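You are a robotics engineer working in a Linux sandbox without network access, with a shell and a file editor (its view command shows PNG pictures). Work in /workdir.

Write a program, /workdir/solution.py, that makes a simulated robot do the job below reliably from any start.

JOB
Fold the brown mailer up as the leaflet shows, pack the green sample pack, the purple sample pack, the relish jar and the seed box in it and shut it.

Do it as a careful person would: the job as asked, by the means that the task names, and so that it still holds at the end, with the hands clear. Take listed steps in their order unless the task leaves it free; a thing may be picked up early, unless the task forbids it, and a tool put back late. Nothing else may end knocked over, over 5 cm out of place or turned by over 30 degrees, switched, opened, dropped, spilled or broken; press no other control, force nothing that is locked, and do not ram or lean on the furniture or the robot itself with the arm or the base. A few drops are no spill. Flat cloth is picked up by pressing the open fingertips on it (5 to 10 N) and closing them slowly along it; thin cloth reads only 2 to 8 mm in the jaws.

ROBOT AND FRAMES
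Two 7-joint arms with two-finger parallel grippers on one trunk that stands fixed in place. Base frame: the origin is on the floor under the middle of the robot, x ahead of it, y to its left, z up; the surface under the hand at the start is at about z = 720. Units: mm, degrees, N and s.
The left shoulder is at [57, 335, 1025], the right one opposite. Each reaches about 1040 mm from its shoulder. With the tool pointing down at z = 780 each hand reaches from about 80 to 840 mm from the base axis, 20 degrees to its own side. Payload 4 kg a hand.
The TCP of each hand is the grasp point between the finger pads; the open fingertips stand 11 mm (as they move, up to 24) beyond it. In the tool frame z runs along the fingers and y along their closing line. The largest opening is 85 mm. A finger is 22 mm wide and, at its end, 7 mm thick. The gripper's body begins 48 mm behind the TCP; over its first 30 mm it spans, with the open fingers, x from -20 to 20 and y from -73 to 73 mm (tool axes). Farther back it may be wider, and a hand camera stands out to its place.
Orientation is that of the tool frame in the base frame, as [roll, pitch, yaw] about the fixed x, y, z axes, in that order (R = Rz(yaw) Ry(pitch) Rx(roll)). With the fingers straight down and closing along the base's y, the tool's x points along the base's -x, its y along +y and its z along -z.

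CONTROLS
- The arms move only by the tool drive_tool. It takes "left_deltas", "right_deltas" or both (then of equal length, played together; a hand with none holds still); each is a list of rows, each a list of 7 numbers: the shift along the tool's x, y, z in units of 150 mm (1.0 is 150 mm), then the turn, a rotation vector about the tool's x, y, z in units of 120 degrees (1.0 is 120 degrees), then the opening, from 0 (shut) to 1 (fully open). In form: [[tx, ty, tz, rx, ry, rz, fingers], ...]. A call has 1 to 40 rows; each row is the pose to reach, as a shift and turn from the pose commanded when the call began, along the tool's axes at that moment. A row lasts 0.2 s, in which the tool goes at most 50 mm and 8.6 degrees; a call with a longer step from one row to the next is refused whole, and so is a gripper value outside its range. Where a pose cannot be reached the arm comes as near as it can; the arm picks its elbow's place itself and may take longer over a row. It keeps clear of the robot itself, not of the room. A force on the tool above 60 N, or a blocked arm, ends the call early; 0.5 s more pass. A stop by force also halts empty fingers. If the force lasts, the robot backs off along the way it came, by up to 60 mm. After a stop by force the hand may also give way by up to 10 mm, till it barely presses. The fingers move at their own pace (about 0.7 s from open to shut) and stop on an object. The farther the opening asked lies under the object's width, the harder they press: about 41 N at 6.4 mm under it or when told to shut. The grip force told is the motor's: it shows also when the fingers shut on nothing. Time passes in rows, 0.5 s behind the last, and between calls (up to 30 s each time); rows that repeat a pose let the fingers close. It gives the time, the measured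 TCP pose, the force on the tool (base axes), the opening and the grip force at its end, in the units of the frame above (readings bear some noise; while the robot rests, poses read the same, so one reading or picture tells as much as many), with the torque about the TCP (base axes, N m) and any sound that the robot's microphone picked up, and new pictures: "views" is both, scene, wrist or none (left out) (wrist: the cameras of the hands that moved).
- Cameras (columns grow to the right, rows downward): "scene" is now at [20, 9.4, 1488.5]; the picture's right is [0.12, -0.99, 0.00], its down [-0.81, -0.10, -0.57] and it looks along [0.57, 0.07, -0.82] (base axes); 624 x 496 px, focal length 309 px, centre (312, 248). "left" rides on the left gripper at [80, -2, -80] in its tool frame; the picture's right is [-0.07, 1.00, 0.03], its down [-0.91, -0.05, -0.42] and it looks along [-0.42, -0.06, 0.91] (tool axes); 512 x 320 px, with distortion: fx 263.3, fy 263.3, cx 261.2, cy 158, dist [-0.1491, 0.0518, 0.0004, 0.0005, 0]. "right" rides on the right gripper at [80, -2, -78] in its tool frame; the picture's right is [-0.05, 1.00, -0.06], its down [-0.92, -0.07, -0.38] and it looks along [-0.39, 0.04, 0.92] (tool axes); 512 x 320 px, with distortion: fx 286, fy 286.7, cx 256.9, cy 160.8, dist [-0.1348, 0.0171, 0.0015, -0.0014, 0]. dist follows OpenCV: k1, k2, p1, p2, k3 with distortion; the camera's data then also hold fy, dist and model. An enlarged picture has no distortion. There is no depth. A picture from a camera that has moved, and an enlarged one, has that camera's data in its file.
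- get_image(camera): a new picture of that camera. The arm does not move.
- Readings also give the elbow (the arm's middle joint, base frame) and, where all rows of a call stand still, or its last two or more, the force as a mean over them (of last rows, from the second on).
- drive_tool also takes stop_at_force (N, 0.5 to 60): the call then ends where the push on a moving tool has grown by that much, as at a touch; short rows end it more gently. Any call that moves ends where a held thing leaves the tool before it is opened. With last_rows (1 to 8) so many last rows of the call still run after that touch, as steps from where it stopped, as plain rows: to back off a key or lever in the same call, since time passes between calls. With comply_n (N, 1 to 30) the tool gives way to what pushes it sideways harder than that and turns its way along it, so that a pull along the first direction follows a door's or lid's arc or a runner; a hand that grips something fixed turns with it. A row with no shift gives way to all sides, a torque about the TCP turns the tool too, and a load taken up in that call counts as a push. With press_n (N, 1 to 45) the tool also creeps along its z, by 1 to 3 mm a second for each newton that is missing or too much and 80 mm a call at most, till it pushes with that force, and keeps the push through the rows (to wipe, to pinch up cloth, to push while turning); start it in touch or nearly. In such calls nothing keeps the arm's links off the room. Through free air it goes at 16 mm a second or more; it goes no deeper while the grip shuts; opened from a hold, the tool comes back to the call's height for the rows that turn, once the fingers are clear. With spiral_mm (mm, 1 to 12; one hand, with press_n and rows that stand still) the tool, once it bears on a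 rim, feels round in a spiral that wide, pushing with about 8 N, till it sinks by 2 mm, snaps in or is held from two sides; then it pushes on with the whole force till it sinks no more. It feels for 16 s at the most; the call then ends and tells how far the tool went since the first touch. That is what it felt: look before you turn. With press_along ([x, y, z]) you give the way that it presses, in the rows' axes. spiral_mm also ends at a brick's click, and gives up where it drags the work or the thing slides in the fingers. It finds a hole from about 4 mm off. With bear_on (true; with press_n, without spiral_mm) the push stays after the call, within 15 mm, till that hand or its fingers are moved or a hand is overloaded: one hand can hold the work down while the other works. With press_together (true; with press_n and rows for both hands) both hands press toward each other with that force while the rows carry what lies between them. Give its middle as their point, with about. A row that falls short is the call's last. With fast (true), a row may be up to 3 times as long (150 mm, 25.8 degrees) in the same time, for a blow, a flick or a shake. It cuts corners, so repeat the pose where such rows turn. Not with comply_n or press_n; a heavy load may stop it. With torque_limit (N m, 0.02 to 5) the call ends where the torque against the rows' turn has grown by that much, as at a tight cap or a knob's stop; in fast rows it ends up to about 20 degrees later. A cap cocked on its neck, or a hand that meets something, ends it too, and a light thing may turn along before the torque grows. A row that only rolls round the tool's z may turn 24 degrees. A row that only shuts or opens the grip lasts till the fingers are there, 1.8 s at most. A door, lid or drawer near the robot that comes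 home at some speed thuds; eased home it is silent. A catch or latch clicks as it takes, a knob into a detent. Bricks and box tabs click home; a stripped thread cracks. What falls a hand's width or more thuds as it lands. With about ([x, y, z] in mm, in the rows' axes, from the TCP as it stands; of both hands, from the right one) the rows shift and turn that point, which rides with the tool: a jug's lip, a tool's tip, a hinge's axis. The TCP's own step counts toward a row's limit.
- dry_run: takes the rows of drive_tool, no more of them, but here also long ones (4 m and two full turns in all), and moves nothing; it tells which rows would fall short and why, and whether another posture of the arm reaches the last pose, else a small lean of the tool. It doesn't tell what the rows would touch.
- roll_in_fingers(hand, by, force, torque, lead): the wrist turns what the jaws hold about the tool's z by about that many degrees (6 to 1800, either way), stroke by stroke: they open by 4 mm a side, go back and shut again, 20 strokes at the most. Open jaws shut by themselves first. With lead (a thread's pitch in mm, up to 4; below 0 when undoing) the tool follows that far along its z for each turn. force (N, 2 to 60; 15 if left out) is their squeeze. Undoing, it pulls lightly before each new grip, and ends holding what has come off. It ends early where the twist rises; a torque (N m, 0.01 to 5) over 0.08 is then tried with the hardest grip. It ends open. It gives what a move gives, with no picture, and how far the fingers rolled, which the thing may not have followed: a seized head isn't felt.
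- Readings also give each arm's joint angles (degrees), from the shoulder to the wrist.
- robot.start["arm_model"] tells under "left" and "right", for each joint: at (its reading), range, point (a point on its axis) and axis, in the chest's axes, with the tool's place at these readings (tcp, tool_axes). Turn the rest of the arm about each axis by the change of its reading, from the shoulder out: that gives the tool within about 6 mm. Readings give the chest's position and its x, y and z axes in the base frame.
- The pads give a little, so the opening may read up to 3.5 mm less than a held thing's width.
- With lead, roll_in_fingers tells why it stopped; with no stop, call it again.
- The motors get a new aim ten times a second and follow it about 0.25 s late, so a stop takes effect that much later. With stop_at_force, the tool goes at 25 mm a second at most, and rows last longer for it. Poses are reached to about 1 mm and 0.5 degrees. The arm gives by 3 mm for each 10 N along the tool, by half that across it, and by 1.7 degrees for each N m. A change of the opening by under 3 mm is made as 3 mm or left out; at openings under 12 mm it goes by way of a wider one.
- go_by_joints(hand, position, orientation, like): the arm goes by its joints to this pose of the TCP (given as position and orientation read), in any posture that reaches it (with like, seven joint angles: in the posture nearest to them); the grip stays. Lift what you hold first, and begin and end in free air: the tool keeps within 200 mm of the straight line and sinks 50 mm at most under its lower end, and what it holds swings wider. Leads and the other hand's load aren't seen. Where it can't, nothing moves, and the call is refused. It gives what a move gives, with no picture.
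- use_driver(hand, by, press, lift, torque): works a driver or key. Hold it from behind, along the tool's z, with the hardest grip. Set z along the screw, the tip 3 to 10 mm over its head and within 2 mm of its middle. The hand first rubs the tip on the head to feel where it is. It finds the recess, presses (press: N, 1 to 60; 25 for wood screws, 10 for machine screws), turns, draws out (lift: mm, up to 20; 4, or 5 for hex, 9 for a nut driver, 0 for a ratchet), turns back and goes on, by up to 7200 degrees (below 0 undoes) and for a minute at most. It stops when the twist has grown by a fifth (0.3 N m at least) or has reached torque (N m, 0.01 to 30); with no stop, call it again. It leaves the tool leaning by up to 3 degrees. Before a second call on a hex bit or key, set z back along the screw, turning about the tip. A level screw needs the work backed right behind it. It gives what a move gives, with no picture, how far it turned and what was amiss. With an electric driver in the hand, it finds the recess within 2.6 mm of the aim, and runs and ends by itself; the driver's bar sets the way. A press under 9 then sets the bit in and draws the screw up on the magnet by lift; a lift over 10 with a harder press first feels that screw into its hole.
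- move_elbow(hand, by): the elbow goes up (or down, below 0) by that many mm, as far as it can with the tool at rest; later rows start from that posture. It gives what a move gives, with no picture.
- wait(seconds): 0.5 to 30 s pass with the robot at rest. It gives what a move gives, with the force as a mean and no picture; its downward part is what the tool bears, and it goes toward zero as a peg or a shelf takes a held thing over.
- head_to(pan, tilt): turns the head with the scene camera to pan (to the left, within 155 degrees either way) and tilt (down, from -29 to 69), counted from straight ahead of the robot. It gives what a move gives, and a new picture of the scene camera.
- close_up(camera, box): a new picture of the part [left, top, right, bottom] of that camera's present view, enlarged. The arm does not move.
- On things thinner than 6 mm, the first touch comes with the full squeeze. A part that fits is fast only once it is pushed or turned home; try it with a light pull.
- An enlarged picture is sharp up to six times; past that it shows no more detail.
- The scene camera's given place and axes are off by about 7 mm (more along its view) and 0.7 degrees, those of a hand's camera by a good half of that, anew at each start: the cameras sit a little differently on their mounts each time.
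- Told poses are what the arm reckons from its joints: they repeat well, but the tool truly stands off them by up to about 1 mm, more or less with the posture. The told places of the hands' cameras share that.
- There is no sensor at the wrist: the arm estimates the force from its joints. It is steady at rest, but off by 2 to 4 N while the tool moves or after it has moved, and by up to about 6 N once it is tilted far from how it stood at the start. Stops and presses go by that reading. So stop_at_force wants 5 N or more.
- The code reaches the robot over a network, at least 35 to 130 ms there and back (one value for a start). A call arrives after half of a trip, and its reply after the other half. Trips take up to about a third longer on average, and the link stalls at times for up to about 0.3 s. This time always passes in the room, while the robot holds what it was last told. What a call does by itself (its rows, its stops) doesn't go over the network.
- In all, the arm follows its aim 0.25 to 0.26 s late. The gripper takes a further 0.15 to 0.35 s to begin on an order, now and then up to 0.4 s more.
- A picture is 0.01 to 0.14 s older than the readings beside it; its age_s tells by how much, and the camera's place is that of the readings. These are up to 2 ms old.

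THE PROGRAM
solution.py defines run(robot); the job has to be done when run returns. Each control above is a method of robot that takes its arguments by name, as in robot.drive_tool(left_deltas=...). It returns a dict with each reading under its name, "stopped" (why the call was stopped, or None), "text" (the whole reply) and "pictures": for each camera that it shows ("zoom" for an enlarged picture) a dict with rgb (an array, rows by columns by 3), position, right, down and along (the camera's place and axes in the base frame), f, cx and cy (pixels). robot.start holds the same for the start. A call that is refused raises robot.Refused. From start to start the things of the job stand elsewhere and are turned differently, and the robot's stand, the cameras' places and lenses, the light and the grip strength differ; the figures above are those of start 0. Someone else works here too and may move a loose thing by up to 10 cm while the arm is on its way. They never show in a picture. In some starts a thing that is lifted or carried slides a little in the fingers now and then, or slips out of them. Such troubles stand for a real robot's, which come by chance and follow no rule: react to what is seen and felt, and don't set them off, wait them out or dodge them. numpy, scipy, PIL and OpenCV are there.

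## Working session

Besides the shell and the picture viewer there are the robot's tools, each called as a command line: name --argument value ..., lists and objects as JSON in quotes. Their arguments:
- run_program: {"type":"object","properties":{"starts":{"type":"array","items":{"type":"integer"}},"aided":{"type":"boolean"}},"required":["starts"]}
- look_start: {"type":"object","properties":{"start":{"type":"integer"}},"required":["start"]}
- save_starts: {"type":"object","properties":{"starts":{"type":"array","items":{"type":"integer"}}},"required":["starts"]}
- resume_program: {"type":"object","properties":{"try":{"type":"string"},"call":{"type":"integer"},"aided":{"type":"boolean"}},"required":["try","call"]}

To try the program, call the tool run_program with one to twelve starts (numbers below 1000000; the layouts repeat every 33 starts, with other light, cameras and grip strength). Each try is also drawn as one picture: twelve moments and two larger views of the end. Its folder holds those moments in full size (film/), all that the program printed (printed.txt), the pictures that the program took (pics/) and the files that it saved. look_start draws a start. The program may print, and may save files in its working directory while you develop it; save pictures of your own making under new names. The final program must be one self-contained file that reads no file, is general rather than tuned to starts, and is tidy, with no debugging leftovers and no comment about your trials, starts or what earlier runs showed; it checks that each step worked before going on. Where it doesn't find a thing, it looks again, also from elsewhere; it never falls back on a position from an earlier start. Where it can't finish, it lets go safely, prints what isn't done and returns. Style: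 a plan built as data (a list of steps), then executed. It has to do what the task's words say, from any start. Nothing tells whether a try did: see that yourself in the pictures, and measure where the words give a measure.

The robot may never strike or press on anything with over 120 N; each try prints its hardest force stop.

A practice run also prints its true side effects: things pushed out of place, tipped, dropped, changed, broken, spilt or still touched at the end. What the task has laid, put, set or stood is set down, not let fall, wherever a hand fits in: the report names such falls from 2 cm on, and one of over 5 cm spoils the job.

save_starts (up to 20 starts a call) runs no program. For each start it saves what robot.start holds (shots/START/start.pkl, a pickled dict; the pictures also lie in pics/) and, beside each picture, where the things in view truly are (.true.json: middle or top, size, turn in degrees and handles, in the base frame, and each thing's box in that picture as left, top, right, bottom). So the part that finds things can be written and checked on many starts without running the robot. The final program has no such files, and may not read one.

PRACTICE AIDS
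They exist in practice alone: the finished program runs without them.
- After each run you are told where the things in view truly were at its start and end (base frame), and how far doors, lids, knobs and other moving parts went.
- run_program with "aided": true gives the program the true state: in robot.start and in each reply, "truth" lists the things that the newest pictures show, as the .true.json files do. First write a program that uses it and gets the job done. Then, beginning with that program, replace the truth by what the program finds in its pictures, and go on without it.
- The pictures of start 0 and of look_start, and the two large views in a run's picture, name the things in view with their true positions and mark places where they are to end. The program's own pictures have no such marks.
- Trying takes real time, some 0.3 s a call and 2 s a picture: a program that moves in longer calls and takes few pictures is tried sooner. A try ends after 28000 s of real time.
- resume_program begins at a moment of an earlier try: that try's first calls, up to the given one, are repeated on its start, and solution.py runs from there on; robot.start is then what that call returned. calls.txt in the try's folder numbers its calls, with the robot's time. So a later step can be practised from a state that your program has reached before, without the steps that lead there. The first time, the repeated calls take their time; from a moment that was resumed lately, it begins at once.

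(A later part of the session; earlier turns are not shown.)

run_program --starts '[1980,1982,1983,1985,1986,1988,1989,1991,1994,1995,1997,1998]'

```text
start 1980: the program ran to its end; ended at 794 s after 383 calls; force stops 0; side effects: none; picture: runs/057_start1980/film.png
truly, at the start (base frame, mm): brown mailer middle [546.0, 57.0, 721.0], turned -19.0 degrees; sample pack middle [791.0, 355.0, 736.0], turned -71.0 degrees; brown mailer inside top [548.0, 61.0, 723.0], turned -19.0 degrees; sample pack middle [559.0, 458.0, 736.0], turned 175.0 degrees; relish jar middle [598.0, -286.0, 736.0], turned 99.0 degrees; seed box middle [494.0, -126.0, 728.0], turned -15.0 degrees; brown mailer front wall middle [518.0, -23.0, 721.0], turned to 0.0 degrees (shut 90.0, open 0.0); brown mailer right front ear middle [632.0, -62.0, 721.0], turned to -0.0 degrees (shut 90.0, open 0.0); brown mailer left front ear middle [406.0, 17.0, 721.0], turned to -0.0 degrees (shut 90.0, open 0.0); brown mailer right outer wall middle [667.0, 15.0, 721.0], turned to -0.0 degrees (shut 90.0, open 0.0); brown mailer right wall top middle [697.0, 5.0, 721.0], turned to 0.0 degrees (shut 90.0, open 0.0); brown mailer right inner wall middle [727.0, -6.0, 721.0], turned to 0.0 degrees (shut 90.0, open 0.0); brown mailer left outer wall middle [426.0, 99.0, 721.0], turned to -0.0 degrees (shut 90.0, open 0.0); brown mailer left lid wing middle [500.0, 254.0, 721.0], turned to 0.0 degrees (shut 90.0, open 0.0); brown mailer back wall middle [575.0, 138.0, 721.0], turned to -0.0 degrees (shut 90.0, open 0.0); brown mailer right back ear middle [687.0, 97.0, 721.0], turned to 0.0 degrees (shut 90.0, open 0.0)
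truly, at the end (base frame, mm): brown mailer middle [499.0, 25.0, 721.0], turned -90.0 degrees; sample pack middle [517.0, 81.0, 739.0], turned -90.0 degrees; brown mailer inside top [503.0, 25.0, 723.0], turned -90.0 degrees; sample pack middle [517.0, -34.0, 739.0], turned 90.0 degrees; seed box middle [476.0, 25.0, 731.0], turned -180.0 degrees; brown mailer left wall top middle [500.0, 120.0, 779.0], turned to 92.7 degrees (shut 90.0, open 0.0); brown mailer left front ear middle [468.0, 120.0, 749.0], turned to 89.5 degrees (shut 90.0, open 0.0); brown mailer left outer wall middle [500.0, 123.0, 751.0], turned to 89.5 degrees (shut 90.0, open 0.0); brown mailer left lid wing middle [501.0, 109.0, 756.0], turned to 97.7 degrees (shut 90.0, open 0.0); brown mailer left inner wall middle [500.0, 116.0, 751.0], turned to 86.6 degrees (shut 90.0, open 0.0); brown mailer right wall top middle [499.0, -70.0, 779.0], turned to 92.8 degrees (shut 90.0, open 0.0); brown mailer left back ear middle [531.0, 120.0, 749.0], turned to 89.5 degrees (shut 90.0, open 0.0); brown mailer right front ear middle [467.0, -70.0, 749.0], turned to 89.5 degrees (shut 90.0, open 0.0); brown mailer right outer wall middle [499.0, -74.0, 751.0], turned to 89.5 degrees (shut 90.0, open 0.0); brown mailer right inner wall middle [499.0, -67.0, 751.0], turned to 86.5 degrees (shut 90.0, open 0.0); brown mailer right lid wing middle [499.0, -59.0, 756.0], turned to 99.2 degrees (shut 90.0, open 0.0)
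truly, parts that move: brown mailer front wall turns from 90 (shut) to 0 (open) degrees: 0 at the start, 0 to 154.4 on the way, 89.3 at the end; brown mailer right front ear turns from 90 (shut) to 0 (open) degrees: -0 at the start, -57.3 to 172 on the way, 89.5 at the end; brown mailer left front ear turns from 90 (shut) to 0 (open) degrees: -0 at the start, -57.3 to 172 on the way, 89.5 at the end; brown mailer right outer wall turns from 90 (shut) to 0 (open) degrees: -0 at the start, -0.1 to 90.8 on the way, 89.5 at the end; brown mailer right wall top turns from 90 (shut) to 0 (open) degrees: 0 at the start, 0 to 98.7 on the way, 92.8 at the end; brown mailer right inner wall turns from 90 (shut) to 0 (open) degrees: 0 at the start, 0 to 110.3 on the way, 86.5 at the end; brown mailer left outer wall turns from 90 (shut) to 0 (open) degrees: -0 at the start, -0.1 to 90.9 on the way, 89.5 at the end; brown mailer left lid wing turns from 90 (shut) to 0 (open) degrees: 0 at the start, -0.5 to 167.3 on the way, 97.7 at the end
The mailer is folded, packed and shut.

start 1982: the program ran to its end; ended at 829 s after 398 calls; force stops 0; side effects: none; picture: runs/057_start1982/film.png
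truly, at the start (base frame, mm): brown mailer middle [462.0, -13.0, 722.0], turned -110.0 degrees; sample pack middle [705.0, -334.0, 738.0], turned -49.0 degrees; brown mailer inside top [466.0, -14.0, 723.0], turned -110.0 degrees; sample pack middle [737.0, 140.0, 738.0], turned -112.0 degrees; relish jar middle [702.0, 282.0, 738.0], turned -94.0 degrees; seed box middle [558.0, -294.0, 729.0], turned 107.0 degrees; keeper bar middle [478.0, 562.0, 725.0], turned 12.0 degrees; keeper bar middle [570.0, 533.0, 725.0], turned -7.0 degrees; rod rest middle [556.0, 842.0, 729.0], turned -93.0 degrees; brown mailer right back ear middle [501.0, -154.0, 722.0], turned to 0.0 degrees (shut 90.0, open 0.0); brown mailer right inner wall middle [397.0, -193.0, 722.0], turned to 0.0 degrees (shut 90.0, open 0.0); brown mailer right wall top middle [408.0, -163.0, 722.0], turned to 0.0 degrees (shut 90.0, open 0.0); brown mailer right lid wing middle [586.0, -172.0, 722.0], turned to 0.0 degrees (shut 90.0, open 0.0); brown mailer right outer wall middle [419.0, -133.0, 722.0], turned to -0.0 degrees (shut 90.0, open 0.0); tall comb middle [755.0, 589.0, 788.0], turned -104.0 degrees; short comb middle [738.0, 519.0, 778.0], turned 76.0 degrees
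truly, at the end (base frame, mm): relish jar middle [518.0, -51.0, 741.0], turned -151.0 degrees; brown mailer right wall top middle [487.0, -147.0, 780.0], turned to 92.8 degrees (shut 90.0, open 0.0); brown mailer right outer wall middle [487.0, -150.0, 751.0], turned to 89.5 degrees (shut 90.0, open 0.0); brown mailer right lid wing middle [487.0, -135.0, 757.0], turned to 99.5 degrees (shut 90.0, open 0.0); brown mailer right inner wall middle [487.0, -143.0, 751.0], turned to 86.5 degrees (shut 90.0, open 0.0); brown mailer lid middle [487.0, -52.0, 778.0], turned to 91.4 degrees (shut 90.0, open 0.0); brown mailer left wall top middle [486.0, 44.0, 780.0], turned to 92.6 degrees (shut 90.0, open 0.0); keeper bar middle [478.0, 562.0, 725.0], turned 12.0 degrees; brown mailer front wall middle [430.0, -52.0, 751.0], turned to 89.4 degrees (shut 90.0, open 0.0); brown mailer tuck flap middle [433.0, -52.0, 750.0], turned to 88.1 degrees (shut 90.0, open 0.0); brown mailer left outer wall middle [486.0, 47.0, 751.0], turned to 89.5 degrees (shut 90.0, open 0.0)
truly, parts that move: brown mailer right back ear turns from 90 (shut) to 0 (open) degrees: 0 at the start, -50.7 to 157.4 on the way, 89.5 at the end; brown mailer right inner wall turns from 90 (shut) to 0 (open) degrees: 0 at the start, 0 to 111 on the way, 86.5 at the end; brown mailer right wall top turns from 90 (shut) to 0 (open) degrees: 0 at the start, 0 to 98.8 on the way, 92.8 at the end; brown mailer right lid wing turns from 90 (shut) to 0 (open) degrees: 0 at the start, -0.6 to 168.8 on the way, 99.5 at the end; brown mailer right outer wall turns from 90 (shut) to 0 (open) degrees: -0 at the start, -0.1 to 91 on the way, 89.5 at the end; brown mailer right front ear turns from 90 (shut) to 0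 (open) degrees: -0 at the start, -66.8 to 172 on the way, 89.5 at the end; brown mailer back wall turns from 90 (shut) to 0 (open) degrees: -0 at the start, -0 to 153.8 on the way, 91 at the end; brown mailer lid turns from 90 (shut) to 0 (open) degrees: -0 at the start, -4.6 to 91.5 on the way, 91.4 at the end
The mailer is folded, packed and shut.

start 1983: the program ran to its end; ended at 845 s after 419 calls; force stops 0; side effects: none; picture: runs/057_start1983/film.png
truly, at the start (base frame, mm): brown mailer middle [596.0, -29.0, 719.0], turned -174.0 degrees; sample pack middle [815.0, 280.0, 733.0], turned 85.0 degrees; brown mailer inside top [596.0, -33.0, 720.0], turned -174.0 degrees; sample pack middle [541.0, 276.0, 733.0], turned -25.0 degrees; relish jar middle [848.0, -78.0, 736.0], turned -27.0 degrees; seed box middle [727.0, -333.0, 726.0], turned 26.0 degrees; brown mailer right lid wing middle [505.0, -209.0, 719.0], turned to 0.0 degrees (shut 90.0, open 0.0); brown mailer right back ear middle [485.0, -124.0, 719.0], turned to 0.0 degrees (shut 90.0, open 0.0); brown mailer lid middle [613.0, -197.0, 719.0], turned to -0.0 degrees (shut 90.0, open 0.0); brown mailer back wall middle [605.0, -114.0, 719.0], turned to -0.0 degrees (shut 90.0, open 0.0); spray bottle middle [416.0, 438.0, 852.0], turned -115.0 degrees; brown mailer right front ear middle [469.0, 43.0, 719.0], turned to -0.0 degrees (shut 90.0, open 0.0); brown mailer right outer wall middle [469.0, -41.0, 719.0], turned to -0.0 degrees (shut 90.0, open 0.0); brown mailer front wall middle [588.0, 56.0, 719.0], turned to 0.0 degrees (shut 90.0, open 0.0); brown mailer right wall top middle [437.0, -44.0, 719.0], turned to 0.0 degrees (shut 90.0, open 0.0);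 brown mailer tuck flap middle [621.0, -277.0, 719.0], turned to -0.0 degrees (shut 90.0, open 0.0)
truly, at the end (base frame, mm): brown mailer middle [512.0, -73.0, 719.0], turned -89.0 degrees; sample pack middle [530.0, -17.0, 736.0], turned 91.0 degrees; brown mailer inside top [516.0, -73.0, 720.0], turned -89.0 degrees; sample pack middle [532.0, -130.0, 736.0], turned -89.0 degrees; seed box middle [489.0, -75.0, 729.0], turned -178.0 degrees; spray bottle middle [416.0, 438.0, 852.0], turned -115.0 degrees; brown mailer right wall top middle [514.0, -168.0, 777.0], turned to 92.8 degrees (shut 90.0, open 0.0); brown mailer right front ear middle [482.0, -169.0, 747.0], turned to 89.5 degrees (shut 90.0, open 0.0); brown mailer right outer wall middle [514.0, -172.0, 748.0], turned to 89.5 degrees (shut 90.0, open 0.0); brown mailer right lid wing middle [515.0, -157.0, 754.0], turned to 98.4 degrees (shut 90.0, open 0.0); brown mailer right inner wall middle [514.0, -165.0, 748.0], turned to 86.5 degrees (shut 90.0, open 0.0); brown mailer right back ear middle [545.0, -168.0, 746.0], turned to 89.5 degrees (shut 90.0, open 0.0); brown mailer lid middle [513.0, -73.0, 775.0], turned to 91.5 degrees (shut 90.0, open 0.0); brown mailer front wall middle [456.0, -74.0, 748.0], turned to 89.4 degrees (shut 90.0, open 0.0); brown mailer tuck flap middle [459.0, -74.0, 747.0], turned to 88.0 degrees (shut 90.0, open 0.0)
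truly, parts that move: brown mailer right lid wing turns from 90 (shut) to 0 (open) degrees: 0 at the start, -0.3 to 166 on the way, 98.4 at the end; brown mailer right back ear turns from 90 (shut) to 0 (open) degrees: 0 at the start, -38.5 to 155 on the way, 89.5 at the end; brown mailer lid turns from 90 (shut) to 0 (open) degrees: -0 at the start, -3.9 to 91.5 on the way, 91.5 at the end; brown mailer back wall turns from 90 (shut) to 0 (open) degrees: -0 at the start, -0 to 151.1 on the way, 90.9 at the end; brown mailer right front ear turns from 90 (shut) to 0 (open) degrees: -0 at the start, -58.9 to 172 on the way, 89.5 at the end; brown mailer right outer wall turns from 90 (shut) to 0 (open) degrees: -0 at the start, -0.1 to 90.8 on the way, 89.5 at the end; brown mailer front wall turns from 90 (shut) to 0 (open) degrees: 0 at the start, 0 to 154.9 on the way, 89.4 at the end; brown mailer right wall top turns from 90 (shut) to 0 (open) degrees: 0 at the start, 0 to 98.5 on the way, 92.8 at the end
Trying to clear the green sample pack out of the way: the fingers found no green sample pack
The mailer is folded, packed and shut.

start 1985: the program ran to its end; ended at 874 s after 435 calls; force stops 0; side effects: none; picture: runs/057_start1985/film.png
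truly, at the start (base frame, mm): brown mailer middle [664.0, 113.0, 716.0], turned 115.0 degrees; sample pack middle [411.0, -167.0, 731.0], turned 42.0 degrees; brown mailer inside top [661.0, 111.0, 717.0], turned 115.0 degrees; sample pack middle [476.0, 320.0, 731.0], turned 130.0 degrees; relish jar middle [661.0, 426.0, 733.0], turned 81.0 degrees; seed box middle [544.0, -177.0, 723.0], turned -3.0 degrees; brown mailer left lid wing middle [557.0, -58.0, 716.0], turned to 0.0 degrees (shut 90.0, open 0.0); brown mailer right back ear middle [537.0, 185.0, 716.0], turned to 0.0 degrees (shut 90.0, open 0.0); brown mailer right inner wall middle [582.0, 286.0, 716.0], turned to 0.0 degrees (shut 90.0, open 0.0); brown mailer left back ear middle [640.0, -31.0, 716.0], turned to 0.0 degrees (shut 90.0, open 0.0); brown mailer right wall top middle [596.0, 258.0, 716.0], turned to 0.0 degrees (shut 90.0, open 0.0); brown mailer tuck flap middle [439.0, 6.0, 716.0], turned to -0.0 degrees (shut 90.0, open 0.0); brown mailer right lid wing middle [464.0, 138.0, 716.0], turned to 0.0 degrees (shut 90.0, open 0.0); brown mailer right outer wall middle [610.0, 228.0, 716.0], turned to -0.0 degrees (shut 90.0, open 0.0); brown mailer lid middle [511.0, 40.0, 716.0], turned to -0.0 degrees (shut 90.0, open 0.0); spray bottle middle [307.0, 499.0, 849.0], turned -2.0 degrees
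truly, at the end (base frame, mm): brown mailer middle [500.0, -51.0, 716.0], turned -92.0 degrees; brown mailer inside top [504.0, -51.0, 717.0], turned -92.0 degrees; sample pack middle [515.0, -105.0, 734.0], turned 88.0 degrees; relish jar middle [529.0, -50.0, 736.0], turned 18.0 degrees; spray bottle middle [329.0, 462.0, 849.0], turned -10.0 degrees; brown mailer right wall top middle [498.0, -146.0, 774.0], turned to 92.9 degrees (shut 90.0, open 0.0); brown mailer right front ear middle [466.0, -145.0, 744.0], turned to 89.5 degrees (shut 90.0, open 0.0); brown mailer right outer wall middle [497.0, -149.0, 745.0], turned to 89.5 degrees (shut 90.0, open 0.0); brown mailer right lid wing middle [498.0, -134.0, 751.0], turned to 99.6 degrees (shut 90.0, open 0.0); brown mailer right inner wall middle [498.0, -142.0, 745.0], turned to 86.4 degrees (shut 90.0, open 0.0); brown mailer right back ear middle [529.0, -147.0, 743.0], turned to 89.5 degrees (shut 90.0, open 0.0); brown mailer lid middle [501.0, -51.0, 772.0], turned to 91.5 degrees (shut 90.0, open 0.0); brown mailer left wall top middle [503.0, 44.0, 774.0], turned to 92.7 degrees (shut 90.0, open 0.0); brown mailer front wall middle [443.0, -49.0, 745.0], turned to 89.4 degrees (shut 90.0, open 0.0); brown mailer tuck flap middle [446.0, -49.0, 744.0], turned to 88.0 degrees (shut 90.0, open 0.0)
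truly, parts that move: brown mailer left lid wing turns from 90 (shut) to 0 (open) degrees: 0 at the start, 0 to 165.7 on the way, 97.8 at the end; brown mailer right back ear turns from 90 (shut) to 0 (open) degrees: 0 at the start, -41.8 to 155.1 on the way, 89.5 at the end; brown mailer right inner wall turns from 90 (shut) to 0 (open) degrees: 0 at the start, 0 to 110.2 on the way, 86.4 at the end; brown mailer left back ear turns from 90 (shut) to 0 (open) degrees: 0 at the start, -41.8 to 154.5 on the way, 89.5 at the end; brown mailer right wall top turns from 90 (shut) to 0 (open) degrees: 0 at the start, 0 to 98.8 on the way, 92.9 at the end; brown mailer tuck flap turns from 90 (shut) to 0 (open) degrees: -0 at the start, -0 to 104.9 on the way, 88 at the end; brown mailer right lid wing turns from 90 (shut) to 0 (open) degrees: 0 at the start, -0.7 to 168.5 on the way, 99.6 at the end; brown mailer right outer wall turns from 90 (shut) to 0 (open) degrees: -0 at the start, -0.1 to 90.8 on the way, 89.5 at the end
Trying to clear the seed box out of the way: stopped in row 7 (left hand): the held thing left the tool; the commanded pose is now the measured one
Trying to pack the relish jar: the fingers found no relish jar
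The mailer is folded, packed and shut.

start 1986: the program ran to its end; ended at 841 s after 412 calls; force stops 0; side effects: none; picture: runs/057_start1986/film.png
truly, at the start (base frame, mm): brown mailer middle [680.0, 17.0, 714.0], turned 87.0 degrees; sample pack middle [450.0, -129.0, 728.0], turned -161.0 degrees; brown mailer inside top [676.0, 17.0, 715.0], turned 87.0 degrees; sample pack middle [632.0, 335.0, 728.0], turned -166.0 degrees; relish jar middle [540.0, 236.0, 729.0], turned 176.0 degrees; seed box middle [542.0, -320.0, 721.0], turned 39.0 degrees; brown mailer left lid wing middle [504.0, -82.0, 714.0], turned to 0.0 degrees (shut 90.0, open 0.0); brown mailer left back ear middle [589.0, -98.0, 714.0], turned to 0.0 degrees (shut 90.0, open 0.0); brown mailer left inner wall middle [669.0, -175.0, 714.0], turned to 0.0 degrees (shut 90.0, open 0.0); brown mailer left wall top middle [671.0, -143.0, 714.0], turned to 0.0 degrees (shut 90.0, open 0.0); brown mailer left outer wall middle [673.0, -111.0, 714.0], turned to -0.0 degrees (shut 90.0, open 0.0); brown mailer right lid wing middle [516.0, 135.0, 714.0], turned to 0.0 degrees (shut 90.0, open 0.0); brown mailer tuck flap middle [431.0, 31.0, 714.0], turned to -0.0 degrees (shut 90.0, open 0.0); brown mailer lid middle [511.0, 26.0, 714.0], turned to -0.0 degrees (shut 90.0, open 0.0); brown mailer back wall middle [594.0, 22.0, 714.0], turned to -0.0 degrees (shut 90.0, open 0.0); brown mailer right back ear middle [603.0, 141.0, 714.0], turned to 0.0 degrees (shut 90.0, open 0.0)
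truly, at the end (base frame, mm): brown mailer middle [503.0, -78.0, 714.0], turned -92.0 degrees; sample pack middle [519.0, -19.0, 731.0], turned 88.0 degrees; brown mailer inside top [507.0, -78.0, 715.0], turned -92.0 degrees; sample pack middle [518.0, -137.0, 731.0], turned 88.0 degrees; relish jar middle [533.0, -74.0, 732.0], turned 23.0 degrees; seed box middle [477.0, -77.0, 724.0], turned -2.0 degrees; spray bottle middle [413.0, 521.0, 847.0], turned -178.0 degrees; brown mailer right wall top middle [500.0, -173.0, 772.0], turned to 93.7 degrees (shut 90.0, open 0.0); brown mailer right front ear middle [468.0, -172.0, 742.0], turned to 89.5 degrees (shut 90.0, open 0.0); brown mailer right outer wall middle [500.0, -176.0, 743.0], turned to 89.5 degrees (shut 90.0, open 0.0); brown mailer right lid wing middle [501.0, -161.0, 749.0], turned to 98.7 degrees (shut 90.0, open 0.0); brown mailer right inner wall middle [500.0, -169.0, 743.0], turned to 85.6 degrees (shut 90.0, open 0.0); brown mailer right back ear middle [531.0, -174.0, 741.0], turned to 89.5 degrees (shut 90.0, open 0.0); brown mailer lid middle [503.0, -78.0, 770.0], turned to 91.4 degrees (shut 90.0, open 0.0); brown mailer front wall middle [446.0, -76.0, 743.0], turned to 89.3 degrees (shut 90.0, open 0.0); brown mailer tuck flap middle [449.0, -76.0, 742.0], turned to 88.1 degrees (shut 90.0, open 0.0)
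truly, parts that move: brown mailer left lid wing turns from 90 (shut) to 0 (open) degrees: 0 at the start, -0.5 to 163.1 on the way, 93.8 at the end; brown mailer left back ear turns from 90 (shut) to 0 (open) degrees: 0 at the start, -29.1 to 152.5 on the way, 89.5 at the end; brown mailer left inner wall turns from 90 (shut) to 0 (open) degrees: 0 at the start, 0 to 108.9 on the way, 88.1 at the end; brown mailer left wall top turns from 90 (shut) to 0 (open) degrees: 0 at the start, 0 to 92.1 on the way, 91.2 at the end; brown mailer left outer wall turns from 90 (shut) to 0 (open) degrees: -0 at the start, -0.1 to 91.3 on the way, 89.5 at the end; brown mailer right lid wing turns from 90 (shut) to 0 (open) degrees: 0 at the start, -0.5 to 166.8 on the way, 98.7 at the end; brown mailer tuck flap turns from 90 (shut) to 0 (open) degrees: -0 at the start, -0 to 105.2 on the way, 88.1 at the end; brown mailer lid turns from 90 (shut) to 0 (open) degrees: -0 at the start, -3.9 to 91.4 on the way, 91.4 at the end
Trying to clear the green sample pack out of the way: the green sample pack is no longer where it was
The mailer is folded, packed and shut.

start 1988: the program ran to its end; ended at 839 s after 412 calls; force stops 0; side effects: none; picture: runs/057_start1988/film.png
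truly, at the start (base frame, mm): brown mailer middle [529.0, -70.0, 716.0], turned 3.0 degrees; sample pack middle [756.0, -256.0, 730.0], turned -14.0 degrees; brown mailer inside top [529.0, -66.0, 717.0], turned 3.0 degrees; sample pack middle [737.0, 228.0, 730.0], turned -106.0 degrees; relish jar middle [614.0, 235.0, 731.0], turned -41.0 degrees; seed box middle [551.0, -271.0, 723.0], turned -11.0 degrees; brown mailer front wall middle [533.0, -155.0, 716.0], turned to 0.0 degrees (shut 90.0, open 0.0); brown mailer left front ear middle [413.0, -159.0, 716.0], turned to -0.0 degrees (shut 90.0, open 0.0); brown mailer tuck flap middle [517.0, 180.0, 716.0], turned to -0.0 degrees (shut 90.0, open 0.0); brown mailer lid middle [521.0, 100.0, 716.0], turned to -0.0 degrees (shut 90.0, open 0.0); brown mailer right front ear middle [653.0, -148.0, 716.0], turned to -0.0 degrees (shut 90.0, open 0.0); brown mailer left outer wall middle [402.0, -76.0, 716.0], turned to -0.0 degrees (shut 90.0, open 0.0); brown mailer left lid wing middle [413.0, 95.0, 716.0], turned to 0.0 degrees (shut 90.0, open 0.0); brown mailer left wall top middle [369.0, -77.0, 716.0], turned to 0.0 degrees (shut 90.0, open 0.0); brown mailer right lid wing middle [629.0, 106.0, 716.0], turned to 0.0 degrees (shut 90.0, open 0.0); brown mailer left inner wall middle [338.0, -79.0, 716.0], turned to 0.0 degrees (shut 90.0, open 0.0)
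truly, at the end (base frame, mm): brown mailer middle [499.0, -74.0, 716.0], turned -93.0 degrees; sample pack middle [520.0, -20.0, 733.0], turned 87.0 degrees; brown mailer inside top [503.0, -74.0, 717.0], turned -93.0 degrees; sample pack middle [515.0, -130.0, 733.0], turned -94.0 degrees; relish jar middle [530.0, -75.0, 734.0], turned 167.0 degrees; brown mailer right wall top middle [494.0, -169.0, 774.0], turned to 92.8 degrees (shut 90.0, open 0.0); brown mailer right front ear middle [463.0, -168.0, 744.0], turned to 89.5 degrees (shut 90.0, open 0.0); brown mailer right outer wall middle [494.0, -173.0, 745.0], turned to 89.5 degrees (shut 90.0, open 0.0); brown mailer right lid wing middle [496.0, -158.0, 750.0], turned to 99.7 degrees (shut 90.0, open 0.0); brown mailer right inner wall middle [495.0, -166.0, 745.0], turned to 86.5 degrees (shut 90.0, open 0.0); brown mailer right back ear middle [526.0, -171.0, 743.0], turned to 89.5 degrees (shut 90.0, open 0.0); keeper bar middle [462.0, 504.0, 719.0], turned 47.0 degrees; brown mailer lid middle [500.0, -74.0, 771.0], turned to 91.5 degrees (shut 90.0, open 0.0); brown mailer front wall middle [442.0, -72.0, 744.0], turned to 89.5 degrees (shut 90.0, open 0.0); brown mailer tuck flap middle [445.0, -72.0, 743.0], turned to 88.0 degrees (shut 90.0, open 0.0)
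truly, parts that move: brown mailer front wall turns from 90 (shut) to 0 (open) degrees: 0 at the start, 0 to 157.3 on the way, 89.5 at the end; brown mailer left front ear turns from 90 (shut) to 0 (open) degrees: -0 at the start, -66.5 to 172 on the way, 89.5 at the end; brown mailer tuck flap turns from 90 (shut) to 0 (open) degrees: -0 at the start, -0 to 106.1 on the way, 88 at the end; brown mailer lid turns from 90 (shut) to 0 (open) degrees: -0 at the start, -4 to 91.5 on the way, 91.5 at the end; brown mailer right front ear turns from 90 (shut) to 0 (open) degrees: -0 at the start, -66.5 to 171.8 on the way, 89.5 at the end; brown mailer left outer wall turns from 90 (shut) to 0 (open) degrees: -0 at the start, -0.1 to 91 on the way, 89.5 at the end; brown mailer left lid wing turns from 90 (shut) to 0 (open) degrees: 0 at the start, -0.2 to 167.3 on the way, 98.4 at the end; brown mailer left wall top turns from 90 (shut) to 0 (open) degrees: 0 at the start, 0 to 96.8 on the way, 92.7 at the end
The mailer is folded, packed and shut.

start 1989: the program ran to its end; ended at 815 s after 395 calls; force stops 0; side effects: none; picture: runs/057_start1989/film.png
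truly, at the start (base frame, mm): brown mailer middle [639.0, 253.0, 714.0], turned -156.0 degrees; sample pack middle [844.0, -130.0, 730.0], turned 79.0 degrees; brown mailer inside top [640.0, 250.0, 715.0], turned -156.0 degrees; sample pack middle [550.0, 449.0, 730.0], turned 108.0 degrees; relish jar middle [682.0, 469.0, 730.0], turned -56.0 degrees; seed box middle [592.0, -143.0, 722.0], turned 93.0 degrees; spray bottle middle [375.0, 588.0, 847.0], turned -146.0 degrees; brown mailer front wall middle [604.0, 331.0, 714.0], turned to 0.0 degrees (shut 90.0, open 0.0); keeper bar middle [486.0, 656.0, 718.0], turned 33.0 degrees; brown mailer right front ear middle [495.0, 281.0, 714.0], turned to -0.0 degrees (shut 90.0, open 0.0); keeper bar middle [558.0, 705.0, 718.0], turned 6.0 degrees; brown mailer left front ear middle [714.0, 379.0, 714.0], turned to -0.0 degrees (shut 90.0, open 0.0); brown mailer right outer wall middle [522.0, 201.0, 714.0], turned to -0.0 degrees (shut 90.0, open 0.0); brown mailer right wall top middle [493.0, 188.0, 714.0], turned to 0.0 degrees (shut 90.0, open 0.0); short comb middle [725.0, 694.0, 769.0], turned 114.0 degrees; brown mailer right inner wall middle [464.0, 175.0, 714.0], turned to 0.0 degrees (shut 90.0, open 0.0)
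truly, at the end (base frame, mm): brown mailer middle [488.0, -8.0, 714.0], turned -89.0 degrees; sample pack middle [505.0, 50.0, 733.0], turned 90.0 degrees; brown mailer inside top [492.0, -8.0, 715.0], turned -89.0 degrees; sample pack middle [507.0, -65.0, 733.0], turned -89.0 degrees; relish jar middle [519.0, -9.0, 733.0], turned 125.0 degrees; spray bottle middle [375.0, 588.0, 847.0], turned -146.0 degrees; brown mailer right wall top middle [489.0, -104.0, 772.0], turned to 93.5 degrees (shut 90.0, open 0.0); brown mailer left wall top middle [487.0, 87.0, 772.0], turned to 92.8 degrees (shut 90.0, open 0.0); brown mailer right front ear middle [457.0, -104.0, 742.0], turned to 89.5 degrees (shut 90.0, open 0.0); brown mailer right outer wall middle [489.0, -107.0, 743.0], turned to 89.5 degrees (shut 90.0, open 0.0); brown mailer right lid wing middle [489.0, -92.0, 749.0], turned to 99.4 degrees (shut 90.0, open 0.0); brown mailer right inner wall middle [489.0, -100.0, 743.0], turned to 85.8 degrees (shut 90.0, open 0.0); brown mailer left front ear middle [455.0, 86.0, 742.0], turned to 89.5 degrees (shut 90.0, open 0.0); brown mailer left outer wall middle [486.0, 90.0, 743.0], turned to 89.5 degrees (shut 90.0, open 0.0); brown mailer right back ear middle [520.0, -103.0, 741.0], turned to 89.5 degrees (shut 90.0, open 0.0); brown mailer left lid wing middle [487.0, 76.0, 748.0], turned to 96.8 degrees (shut 90.0, open 0.0)
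truly, parts that move: brown mailer front wall turns from 90 (shut) to 0 (open) degrees: 0 at the start, 0 to 152.7 on the way, 89.2 at the end; brown mailer right front ear turns from 90 (shut) to 0 (open) degrees: -0 at the start, -51.4 to 172 on the way, 89.5 at the end; brown mailer left front ear turns from 90 (shut) to 0 (open) degrees: -0 at the start, -51.4 to 171.9 on the way, 89.5 at the end; brown mailer right outer wall turns from 90 (shut) to 0 (open) degrees: -0 at the start, -0.1 to 90.9 on the way, 89.5 at the end; brown mailer right wall top turns from 90 (shut) to 0 (open) degrees: 0 at the start, 0 to 96.6 on the way, 93.5 at the end; brown mailer right inner wall turns from 90 (shut) to 0 (open) degrees: 0 at the start, 0 to 106.6 on the way, 85.8 at the end; brown mailer back wall turns from 90 (shut) to 0 (open) degrees: -0 at the start, -0 to 148.5 on the way, 91.1 at the end; brown mailer right back ear turns from 90 (shut) to 0 (open) degrees: 0 at the start, -27.5 to 156 on the way, 89.5 at the end
The mailer is folded, packed and shut.

start 1991: the program ran to its end; ended at 983 s after 472 calls; force stops 0; side effects: none; picture: runs/057_start1991/film.png
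truly, at the start (base frame, mm): brown mailer middle [550.0, -25.0, 730.0], turned 49.0 degrees; sample pack middle [843.0, -216.0, 745.0], turned -140.0 degrees; brown mailer inside top [547.0, -22.0, 732.0], turned 49.0 degrees; sample pack middle [826.0, 222.0, 745.0], turned 163.0 degrees; relish jar middle [663.0, 241.0, 745.0], turned -158.0 degrees; seed box middle [785.0, -98.0, 738.0], turned -156.0 degrees; brown mailer left front ear middle [534.0, -171.0, 730.0], turned to -0.0 degrees (shut 90.0, open 0.0); brown mailer left wall top middle [445.0, -145.0, 730.0], turned to 0.0 degrees (shut 90.0, open 0.0); brown mailer left inner wall middle [424.0, -169.0, 730.0], turned to 0.0 degrees (shut 90.0, open 0.0); brown mailer left outer wall middle [466.0, -121.0, 730.0], turned to -0.0 degrees (shut 90.0, open 0.0); brown mailer front wall middle [614.0, -81.0, 730.0], turned to 0.0 degrees (shut 90.0, open 0.0); brown mailer left back ear middle [407.0, -60.0, 730.0], turned to 0.0 degrees (shut 90.0, open 0.0); brown mailer right lid wing middle [492.0, 169.0, 730.0], turned to 0.0 degrees (shut 90.0, open 0.0); brown mailer right back ear middle [565.0, 121.0, 730.0], turned to 0.0 degrees (shut 90.0, open 0.0); brown mailer lid middle [422.0, 86.0, 730.0], turned to -0.0 degrees (shut 90.0, open 0.0); brown mailer tuck flap middle [361.0, 139.0, 730.0], turned to -0.0 degrees (shut 90.0, open 0.0)
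truly, at the end (base frame, mm): brown mailer middle [512.0, -72.0, 730.0], turned -90.0 degrees; sample pack middle [529.0, -14.0, 749.0], turned -90.0 degrees; brown mailer inside top [516.0, -72.0, 732.0], turned -90.0 degrees; sample pack middle [530.0, -127.0, 749.0], turned 90.0 degrees; relish jar middle [543.0, -70.0, 748.0], turned 52.0 degrees; seed box middle [487.0, -71.0, 741.0], turned -179.0 degrees; brown mailer right wall top middle [513.0, -167.0, 788.0], turned to 93.7 degrees (shut 90.0, open 0.0); brown mailer right front ear middle [481.0, -167.0, 758.0], turned to 89.5 degrees (shut 90.0, open 0.0); brown mailer right outer wall middle [513.0, -170.0, 759.0], turned to 89.5 degrees (shut 90.0, open 0.0); brown mailer right lid wing middle [513.0, -155.0, 765.0], turned to 99.8 degrees (shut 90.0, open 0.0); brown mailer right inner wall middle [513.0, -163.0, 759.0], turned to 85.6 degrees (shut 90.0, open 0.0); brown mailer right back ear middle [544.0, -167.0, 757.0], turned to 89.5 degrees (shut 90.0, open 0.0); keeper bar middle [441.0, 537.0, 734.0], turned -10.0 degrees; brown mailer lid middle [513.0, -72.0, 786.0], turned to 91.5 degrees (shut 90.0, open 0.0); brown mailer front wall middle [455.0, -72.0, 759.0], turned to 89.4 degrees (shut 90.0, open 0.0); brown mailer tuck flap middle [458.0, -72.0, 758.0], turned to 88.0 degrees (shut 90.0, open 0.0)
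truly, parts that move: brown mailer left front ear turns from 90 (shut) to 0 (open) degrees: -0 at the start, -60.8 to 171 on the way, 89.5 at the end; brown mailer left wall top turns from 90 (shut) to 0 (open) degrees: 0 at the start, 0 to 97.9 on the way, 92.6 at the end; brown mailer left inner wall turns from 90 (shut) to 0 (open) degrees: 0 at the start, 0 to 110.4 on the way, 86.6 at the end; brown mailer left outer wall turns from 90 (shut) to 0 (open) degrees: -0 at the start, -0.1 to 91.8 on the way, 89.5 at the end; brown mailer front wall turns from 90 (shut) to 0 (open) degrees: 0 at the start, 0 to 155.5 on the way, 89.4 at the end; brown mailer left back ear turns from 90 (shut) to 0 (open) degrees: 0 at the start, -47.5 to 154.6 on the way, 89.5 at the end; brown mailer right lid wing turns from 90 (shut) to 0 (open) degrees: 0 at the start, -0.9 to 168.8 on the way, 99.8 at the end; brown mailer right back ear turns from 90 (shut) to 0 (open) degrees: 0 at the start, -47.5 to 156.3 on the way, 89.5 at the end
Trying to clear the seed box out of the way: the fingers found no seed box
Trying to pack the seed box: stopped in row 28 (right hand): the held thing left the tool; the commanded pose is now the measured one
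The mailer is folded, packed and shut.

start 1994: the program ran to its end; ended at 827 s after 411 calls; force stops 0; side effects: none; picture: runs/057_start1994/film.png
truly, at the start (base frame, mm): brown mailer middle [488.0, 245.0, 713.0], turned -178.0 degrees; sample pack middle [777.0, 160.0, 727.0], turned -12.0 degrees; brown mailer inside top [489.0, 241.0, 714.0], turned -178.0 degrees; sample pack middle [776.0, -231.0, 727.0], turned 0.0 degrees; relish jar middle [567.0, 423.0, 727.0], turned 28.0 degrees; seed box middle [664.0, -338.0, 719.0], turned 75.0 degrees; brown mailer front wall middle [485.0, 330.0, 713.0], turned to 0.0 degrees (shut 90.0, open 0.0); brown mailer left front ear middle [605.0, 334.0, 713.0], turned to -0.0 degrees (shut 90.0, open 0.0); brown mailer left outer wall middle [616.0, 250.0, 713.0], turned to -0.0 degrees (shut 90.0, open 0.0); brown mailer left wall top middle [648.0, 251.0, 713.0], turned to 0.0 degrees (shut 90.0, open 0.0); brown mailer left inner wall middle [680.0, 252.0, 713.0], turned to 0.0 degrees (shut 90.0, open 0.0); brown mailer back wall middle [492.0, 159.0, 713.0], turned to -0.0 degrees (shut 90.0, open 0.0); brown mailer right front ear middle [366.0, 325.0, 713.0], turned to -0.0 degrees (shut 90.0, open 0.0); brown mailer left back ear middle [611.0, 165.0, 713.0], turned to 0.0 degrees (shut 90.0, open 0.0); brown mailer right outer wall middle [361.0, 240.0, 713.0], turned to -0.0 degrees (shut 90.0, open 0.0); brown mailer right wall top middle [329.0, 239.0, 713.0], turned to -0.0 degrees (shut 90.0, open 0.0)
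truly, at the end (base frame, mm): brown mailer middle [513.0, 33.0, 713.0], turned -89.0 degrees; sample pack middle [531.0, 90.0, 730.0], turned -89.0 degrees; brown mailer inside top [517.0, 33.0, 714.0], turned -89.0 degrees; relish jar middle [545.0, 34.0, 730.0], turned 176.0 degrees; brown mailer left wall top middle [511.0, 128.0, 770.0], turned to 92.7 degrees (shut 90.0, open 0.0); brown mailer left front ear middle [479.0, 127.0, 741.0], turned to 89.5 degrees (shut 90.0, open 0.0); brown mailer left outer wall middle [511.0, 132.0, 742.0], turned to 89.5 degrees (shut 90.0, open 0.0); brown mailer left lid wing middle [512.0, 117.0, 747.0], turned to 98.2 degrees (shut 90.0, open 0.0); brown mailer left inner wall middle [511.0, 124.0, 742.0], turned to 86.5 degrees (shut 90.0, open 0.0); brown mailer left back ear middle [542.0, 129.0, 740.0], turned to 89.5 degrees (shut 90.0, open 0.0); brown mailer right wall top middle [515.0, -62.0, 770.0], turned to 92.8 degrees (shut 90.0, open 0.0); brown mailer right front ear middle [484.0, -63.0, 741.0], turned to 89.5 degrees (shut 90.0, open 0.0)
truly, parts that move: brown mailer front wall turns from 90 (shut) to 0 (open) degrees: 0 at the start, 0 to 157.4 on the way, 89.3 at the end; brown mailer left front ear turns from 90 (shut) to 0 (open) degrees: -0 at the start, -67 to 172 on the way, 89.5 at the end; brown mailer left outer wall turns from 90 (shut) to 0 (open) degrees: -0 at the start, -0.1 to 91.1 on the way, 89.5 at the end; brown mailer left wall top turns from 90 (shut) to 0 (open) degrees: 0 at the start, 0 to 94.1 on the way, 92.7 at the end; brown mailer left inner wall turns from 90 (shut) to 0 (open) degrees: 0 at the start, 0 to 109.7 on the way, 86.5 at the end; brown mailer back wall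 turns from 90 (shut) to 0 (open) degrees: -0 at the start, -0 to 150 on the way, 91 at the end; brown mailer right front ear turns from 90 (shut) to 0 (open) degrees: -0 at the start, -67 to 172 on the way, 89.5 at the end; brown mailer left back ear turns from 90 (shut) to 0 (open) degrees: 0 at the start, -33.1 to 154.7 on the way, 89.5 at the end
Trying to pack the seed box: stopped in row 8 (right hand): the held thing left the tool; the commanded pose is now the measured one
The mailer is folded, packed and shut.

start 1995: the program ran to its end; ended at 850 s after 395 calls; force stops 0; side effects: none; picture: runs/057_start1995/film.png
truly, at the start (base frame, mm): brown mailer middle [528.0, -95.0, 722.0], turned -43.0 degrees; sample pack middle [772.0, 343.0, 736.0], turned 4.0 degrees; brown mailer inside top [531.0, -92.0, 723.0], turned -43.0 degrees; sample pack middle [577.0, 361.0, 736.0], turned -34.0 degrees; relish jar middle [708.0, -283.0, 736.0], turned 168.0 degrees; seed box middle [789.0, -187.0, 729.0], turned 157.0 degrees; brown mailer right front ear middle [558.0, -239.0, 722.0], turned to -0.0 degrees (shut 90.0, open 0.0); brown mailer right wall top middle [645.0, -205.0, 722.0], turned to 0.0 degrees (shut 90.0, open 0.0); brown mailer right outer wall middle [621.0, -183.0, 722.0], turned to -0.0 degrees (shut 90.0, open 0.0); brown mailer right inner wall middle [668.0, -226.0, 722.0], turned to 0.0 degrees (shut 90.0, open 0.0); brown mailer front wall middle [470.0, -158.0, 722.0], turned to 0.0 degrees (shut 90.0, open 0.0); brown mailer left lid wing middle [566.0, 103.0, 722.0], turned to 0.0 degrees (shut 90.0, open 0.0); brown mailer left back ear middle [498.0, 48.0, 722.0], turned to 0.0 degrees (shut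 90.0, open 0.0); brown mailer right back ear middle [673.0, -116.0, 722.0], turned to 0.0 degrees (shut 90.0, open 0.0); brown mailer left inner wall middle [388.0, 36.0, 722.0], turned to 0.0 degrees (shut 90.0, open 0.0); brown mailer left wall top middle [412.0, 14.0, 722.0], turned to 0.0 degrees (shut 90.0, open 0.0)
truly, at the end (base frame, mm): brown mailer middle [483.0, 32.0, 722.0], turned -89.0 degrees; sample pack middle [503.0, 87.0, 739.0], turned -89.0 degrees; brown mailer inside top [487.0, 33.0, 723.0], turned -89.0 degrees; sample pack middle [505.0, -28.0, 739.0], turned -89.0 degrees; relish jar middle [516.0, 30.0, 739.0], turned -44.0 degrees; seed box middle [462.0, 30.0, 732.0], turned 1.0 degrees; brown mailer left wall top middle [482.0, 128.0, 780.0], turned to 92.9 degrees (shut 90.0, open 0.0); brown mailer left front ear middle [450.0, 127.0, 750.0], turned to 89.5 degrees (shut 90.0, open 0.0); brown mailer left outer wall middle [482.0, 131.0, 751.0], turned to 89.5 degrees (shut 90.0, open 0.0); brown mailer left lid wing middle [483.0, 117.0, 756.0], turned to 97.9 degrees (shut 90.0, open 0.0); brown mailer left inner wall middle [482.0, 124.0, 751.0], turned to 86.4 degrees (shut 90.0, open 0.0); brown mailer left back ear middle [513.0, 128.0, 749.0], turned to 89.5 degrees (shut 90.0, open 0.0); brown mailer right wall top middle [485.0, -63.0, 780.0], turned to 92.8 degrees (shut 90.0, open 0.0); brown mailer right front ear middle [453.0, -63.0, 750.0], turned to 89.5 degrees (shut 90.0, open 0.0); brown mailer right outer wall middle [485.0, -66.0, 751.0], turned to 89.5 degrees (shut 90.0, open 0.0); brown mailer lid middle [484.0, 32.0, 777.0], turned to 91.4 degrees (shut 90.0, open 0.0)
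truly, parts that move: brown mailer right front ear turns from 90 (shut) to 0 (open) degrees: -0 at the start, -57.4 to 172 on the way, 89.5 at the end; brown mailer right wall top turns from 90 (shut) to 0 (open) degrees: 0 at the start, 0 to 98.2 on the way, 92.8 at the end; brown mailer right outer wall turns from 90 (shut) to 0 (open) degrees: -0 at the start, -0.1 to 90.6 on the way, 89.5 at the end; brown mailer right inner wall turns from 90 (shut) to 0 (open) degrees: 0 at the start, 0 to 110.3 on the way, 86.5 at the end; brown mailer front wall turns from 90 (shut) to 0 (open) degrees: 0 at the start, 0 to 154.5 on the way, 89.3 at the end; brown mailer left lid wing turns from 90 (shut) to 0 (open) degrees: 0 at the start, -0.8 to 167.1 on the way, 97.9 at the end; brown mailer left back ear turns from 90 (shut) to 0 (open) degrees: 0 at the start, -24.8 to 155.1 on the way, 89.5 at the end; brown mailer right back ear turns from 90 (shut) to 0 (open) degrees: 0 at the start, -24.8 to 153.8 on the way, 89.5 at the end
The mailer is folded, packed and shut.

start 1997: the program ran to its end; ended at 802 s after 395 calls; force stops 0; side effects: none; picture: runs/057_start1997/film.png
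truly, at the start (base frame, mm): brown mailer middle [569.0, 32.0, 724.0], turned -41.0 degrees; sample pack middle [523.0, 326.0, 739.0], turned -159.0 degrees; brown mailer inside top [572.0, 35.0, 726.0], turned -41.0 degrees; sample pack middle [810.0, -97.0, 739.0], turned 17.0 degrees; relish jar middle [687.0, 378.0, 739.0], turned 177.0 degrees; seed box middle [742.0, -164.0, 732.0], turned -17.0 degrees; brown mailer left back ear middle [535.0, 174.0, 724.0], turned to 0.0 degrees (shut 90.0, open 0.0); brown mailer right front ear middle [603.0, -110.0, 724.0], turned to -0.0 degrees (shut 90.0, open 0.0); brown mailer front wall middle [513.0, -32.0, 724.0], turned to 0.0 degrees (shut 90.0, open 0.0); brown mailer left inner wall middle [425.0, 159.0, 724.0], turned to 0.0 degrees (shut 90.0, open 0.0); brown mailer left wall top middle [449.0, 138.0, 724.0], turned to 0.0 degrees (shut 90.0, open 0.0); brown mailer left lid wing middle [601.0, 231.0, 724.0], turned to 0.0 degrees (shut 90.0, open 0.0); brown mailer left outer wall middle [473.0, 116.0, 724.0], turned to -0.0 degrees (shut 90.0, open 0.0); brown mailer right outer wall middle [665.0, -52.0, 724.0], turned to -0.0 degrees (shut 90.0, open 0.0); brown mailer right wall top middle [689.0, -74.0, 724.0], turned to 0.0 degrees (shut 90.0, open 0.0); brown mailer right inner wall middle [713.0, -95.0, 724.0], turned to 0.0 degrees (shut 90.0, open 0.0)
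truly, at the end (base frame, mm): brown mailer middle [518.0, -20.0, 724.0], turned -91.0 degrees; sample pack middle [538.0, 36.0, 742.0], turned 89.0 degrees; brown mailer inside top [522.0, -20.0, 726.0], turned -91.0 degrees; sample pack middle [537.0, -79.0, 742.0], turned 90.0 degrees; relish jar middle [547.0, -22.0, 742.0], turned 116.0 degrees; seed box middle [494.0, -21.0, 735.0], turned 0.0 degrees; brown mailer right wall top middle [517.0, -115.0, 782.0], turned to 92.7 degrees (shut 90.0, open 0.0); brown mailer right front ear middle [485.0, -115.0, 752.0], turned to 89.5 degrees (shut 90.0, open 0.0); brown mailer right outer wall middle [517.0, -119.0, 753.0], turned to 89.5 degrees (shut 90.0, open 0.0); brown mailer left wall top middle [519.0, 75.0, 782.0], turned to 92.8 degrees (shut 90.0, open 0.0); brown mailer right lid wing middle [518.0, -104.0, 759.0], turned to 98.6 degrees (shut 90.0, open 0.0); brown mailer right inner wall middle [517.0, -112.0, 753.0], turned to 86.5 degrees (shut 90.0, open 0.0); brown mailer right back ear middle [548.0, -116.0, 751.0], turned to 89.5 degrees (shut 90.0, open 0.0); brown mailer left front ear middle [487.0, 75.0, 752.0], turned to 89.5 degrees (shut 90.0, open 0.0); brown mailer left outer wall middle [519.0, 78.0, 753.0], turned to 89.5 degrees (shut 90.0, open 0.0); brown mailer left inner wall middle [519.0, 71.0, 753.0], turned to 86.5 degrees (shut 90.0, open 0.0)
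truly, parts that move: brown mailer left back ear turns from 90 (shut) to 0 (open) degrees: 0 at the start, -42.7 to 157 on the way, 89.5 at the end; brown mailer right front ear turns from 90 (shut) to 0 (open) degrees: -0 at the start, -63.4 to 172 on the way, 89.5 at the end; brown mailer front wall turns from 90 (shut) to 0 (open) degrees: 0 at the start, 0 to 156.3 on the way, 89.4 at the end; brown mailer left inner wall turns from 90 (shut) to 0 (open) degrees: 0 at the start, 0 to 103.8 on the way, 86.5 at the end; brown mailer left wall top turns from 90 (shut) to 0 (open) degrees: 0 at the start, 0 to 94 on the way, 92.8 at the end; brown mailer left lid wing turns from 90 (shut) to 0 (open) degrees: 0 at the start, -0.6 to 168.8 on the way, 99.5 at the end; brown mailer left outer wall turns from 90 (shut) to 0 (open) degrees: -0 at the start, -0.1 to 91 on the way, 89.5 at the end; brown mailer right outer wall turns from 90 (shut) to 0 (open) degrees: -0 at the start, -0.1 to 90.8 on the way, 89.5 at the end
The mailer is folded, packed and shut.

start 1998: the program ran to its end; ended at 836 s after 402 calls; force stops 0; side effects: none; picture: runs/057_start1998/film.png
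truly, at the start (base frame, mm): brown mailer middle [608.0, 105.0, 721.0], turned 108.0 degrees; sample pack middle [738.0, 309.0, 736.0], turned 175.0 degrees; brown mailer inside top [604.0, 103.0, 723.0], turned 108.0 degrees; sample pack middle [512.0, 475.0, 736.0], turned 102.0 degrees; relish jar middle [663.0, -162.0, 737.0], turned -57.0 degrees; seed box middle [772.0, -319.0, 729.0], turned 77.0 degrees; brown mailer left lid wing middle [479.0, -51.0, 721.0], turned to 0.0 degrees (shut 90.0, open 0.0); brown mailer left back ear middle [564.0, -35.0, 721.0], turned to 0.0 degrees (shut 90.0, open 0.0); brown mailer left inner wall middle [666.0, -78.0, 721.0], turned to 0.0 degrees (shut 90.0, open 0.0); brown mailer left wall top middle [657.0, -47.0, 721.0], turned to 0.0 degrees (shut 90.0, open 0.0); brown mailer right back ear middle [491.0, 193.0, 721.0], turned to 0.0 degrees (shut 90.0, open 0.0); brown mailer right inner wall middle [549.0, 287.0, 721.0], turned to 0.0 degrees (shut 90.0, open 0.0); brown mailer left outer wall middle [647.0, -17.0, 721.0], turned to -0.0 degrees (shut 90.0, open 0.0); brown mailer right wall top middle [559.0, 257.0, 721.0], turned to 0.0 degrees (shut 90.0, open 0.0); brown mailer right outer wall middle [568.0, 226.0, 721.0], turned to -0.0 degrees (shut 90.0, open 0.0); brown mailer right lid wing middle [412.0, 155.0, 721.0], turned to 0.0 degrees (shut 90.0, open 0.0)
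truly, at the end (base frame, mm): brown mailer middle [496.0, -22.0, 721.0], turned -92.0 degrees; sample pack middle [512.0, 35.0, 739.0], turned 88.0 degrees; brown mailer inside top [500.0, -23.0, 723.0], turned -92.0 degrees; sample pack middle [509.0, -78.0, 739.0], turned -92.0 degrees; relish jar middle [528.0, -22.0, 740.0], turned -1.0 degrees; brown mailer right wall top middle [492.0, -118.0, 779.0], turned to 92.9 degrees (shut 90.0, open 0.0); brown mailer right front ear middle [460.0, -116.0, 749.0], turned to 89.5 degrees (shut 90.0, open 0.0); brown mailer right outer wall middle [492.0, -121.0, 750.0], turned to 89.5 degrees (shut 90.0, open 0.0); brown mailer right lid wing middle [493.0, -106.0, 756.0], turned to 98.8 degrees (shut 90.0, open 0.0); brown mailer right inner wall middle [492.0, -114.0, 750.0], turned to 86.4 degrees (shut 90.0, open 0.0); brown mailer left wall top middle [499.0, 73.0, 779.0], turned to 92.7 degrees (shut 90.0, open 0.0); brown mailer right back ear middle [523.0, -119.0, 748.0], turned to 89.5 degrees (shut 90.0, open 0.0); brown mailer left front ear middle [467.0, 74.0, 749.0], turned to 89.5 degrees (shut 90.0, open 0.0); brown mailer left outer wall middle [499.0, 76.0, 750.0], turned to 89.5 degrees (shut 90.0, open 0.0); brown mailer left inner wall middle [499.0, 69.0, 750.0], turned to 86.6 degrees (shut 90.0, open 0.0); brown mailer left lid wing middle [499.0, 62.0, 756.0], turned to 98.2 degrees (shut 90.0, open 0.0)
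truly, parts that move: brown mailer left lid wing turns from 90 (shut) to 0 (open) degrees: 0 at the start, -0.5 to 167.3 on the way, 98.2 at the end; brown mailer left back ear turns from 90 (shut) to 0 (open) degrees: 0 at the start, -38.7 to 151.4 on the way, 89.5 at the end; brown mailer left inner wall turns from 90 (shut) to 0 (open) degrees: 0 at the start, 0 to 110.4 on the way, 86.6 at the end; brown mailer left wall top turns from 90 (shut) to 0 (open) degrees: 0 at the start, 0 to 94 on the way, 92.7 at the end; brown mailer right back ear turns from 90 (shut) to 0 (open) degrees: 0 at the start, -38.7 to 155.9 on the way, 89.5 at the end; brown mailer right inner wall turns from 90 (shut) to 0 (open) degrees: 0 at the start, 0 to 110.7 on the way, 86.4 at the end; brown mailer left outer wall turns from 90 (shut) to 0 (open) degrees: -0 at the start, -0.1 to 90.9 on the way, 89.5 at the end; brown mailer right wall top turns from 90 (shut) to 0 (open) degrees: 0 at the start, 0 to 98.1 on the way, 92.9 at the end
The mailer is folded, packed and shut.
```

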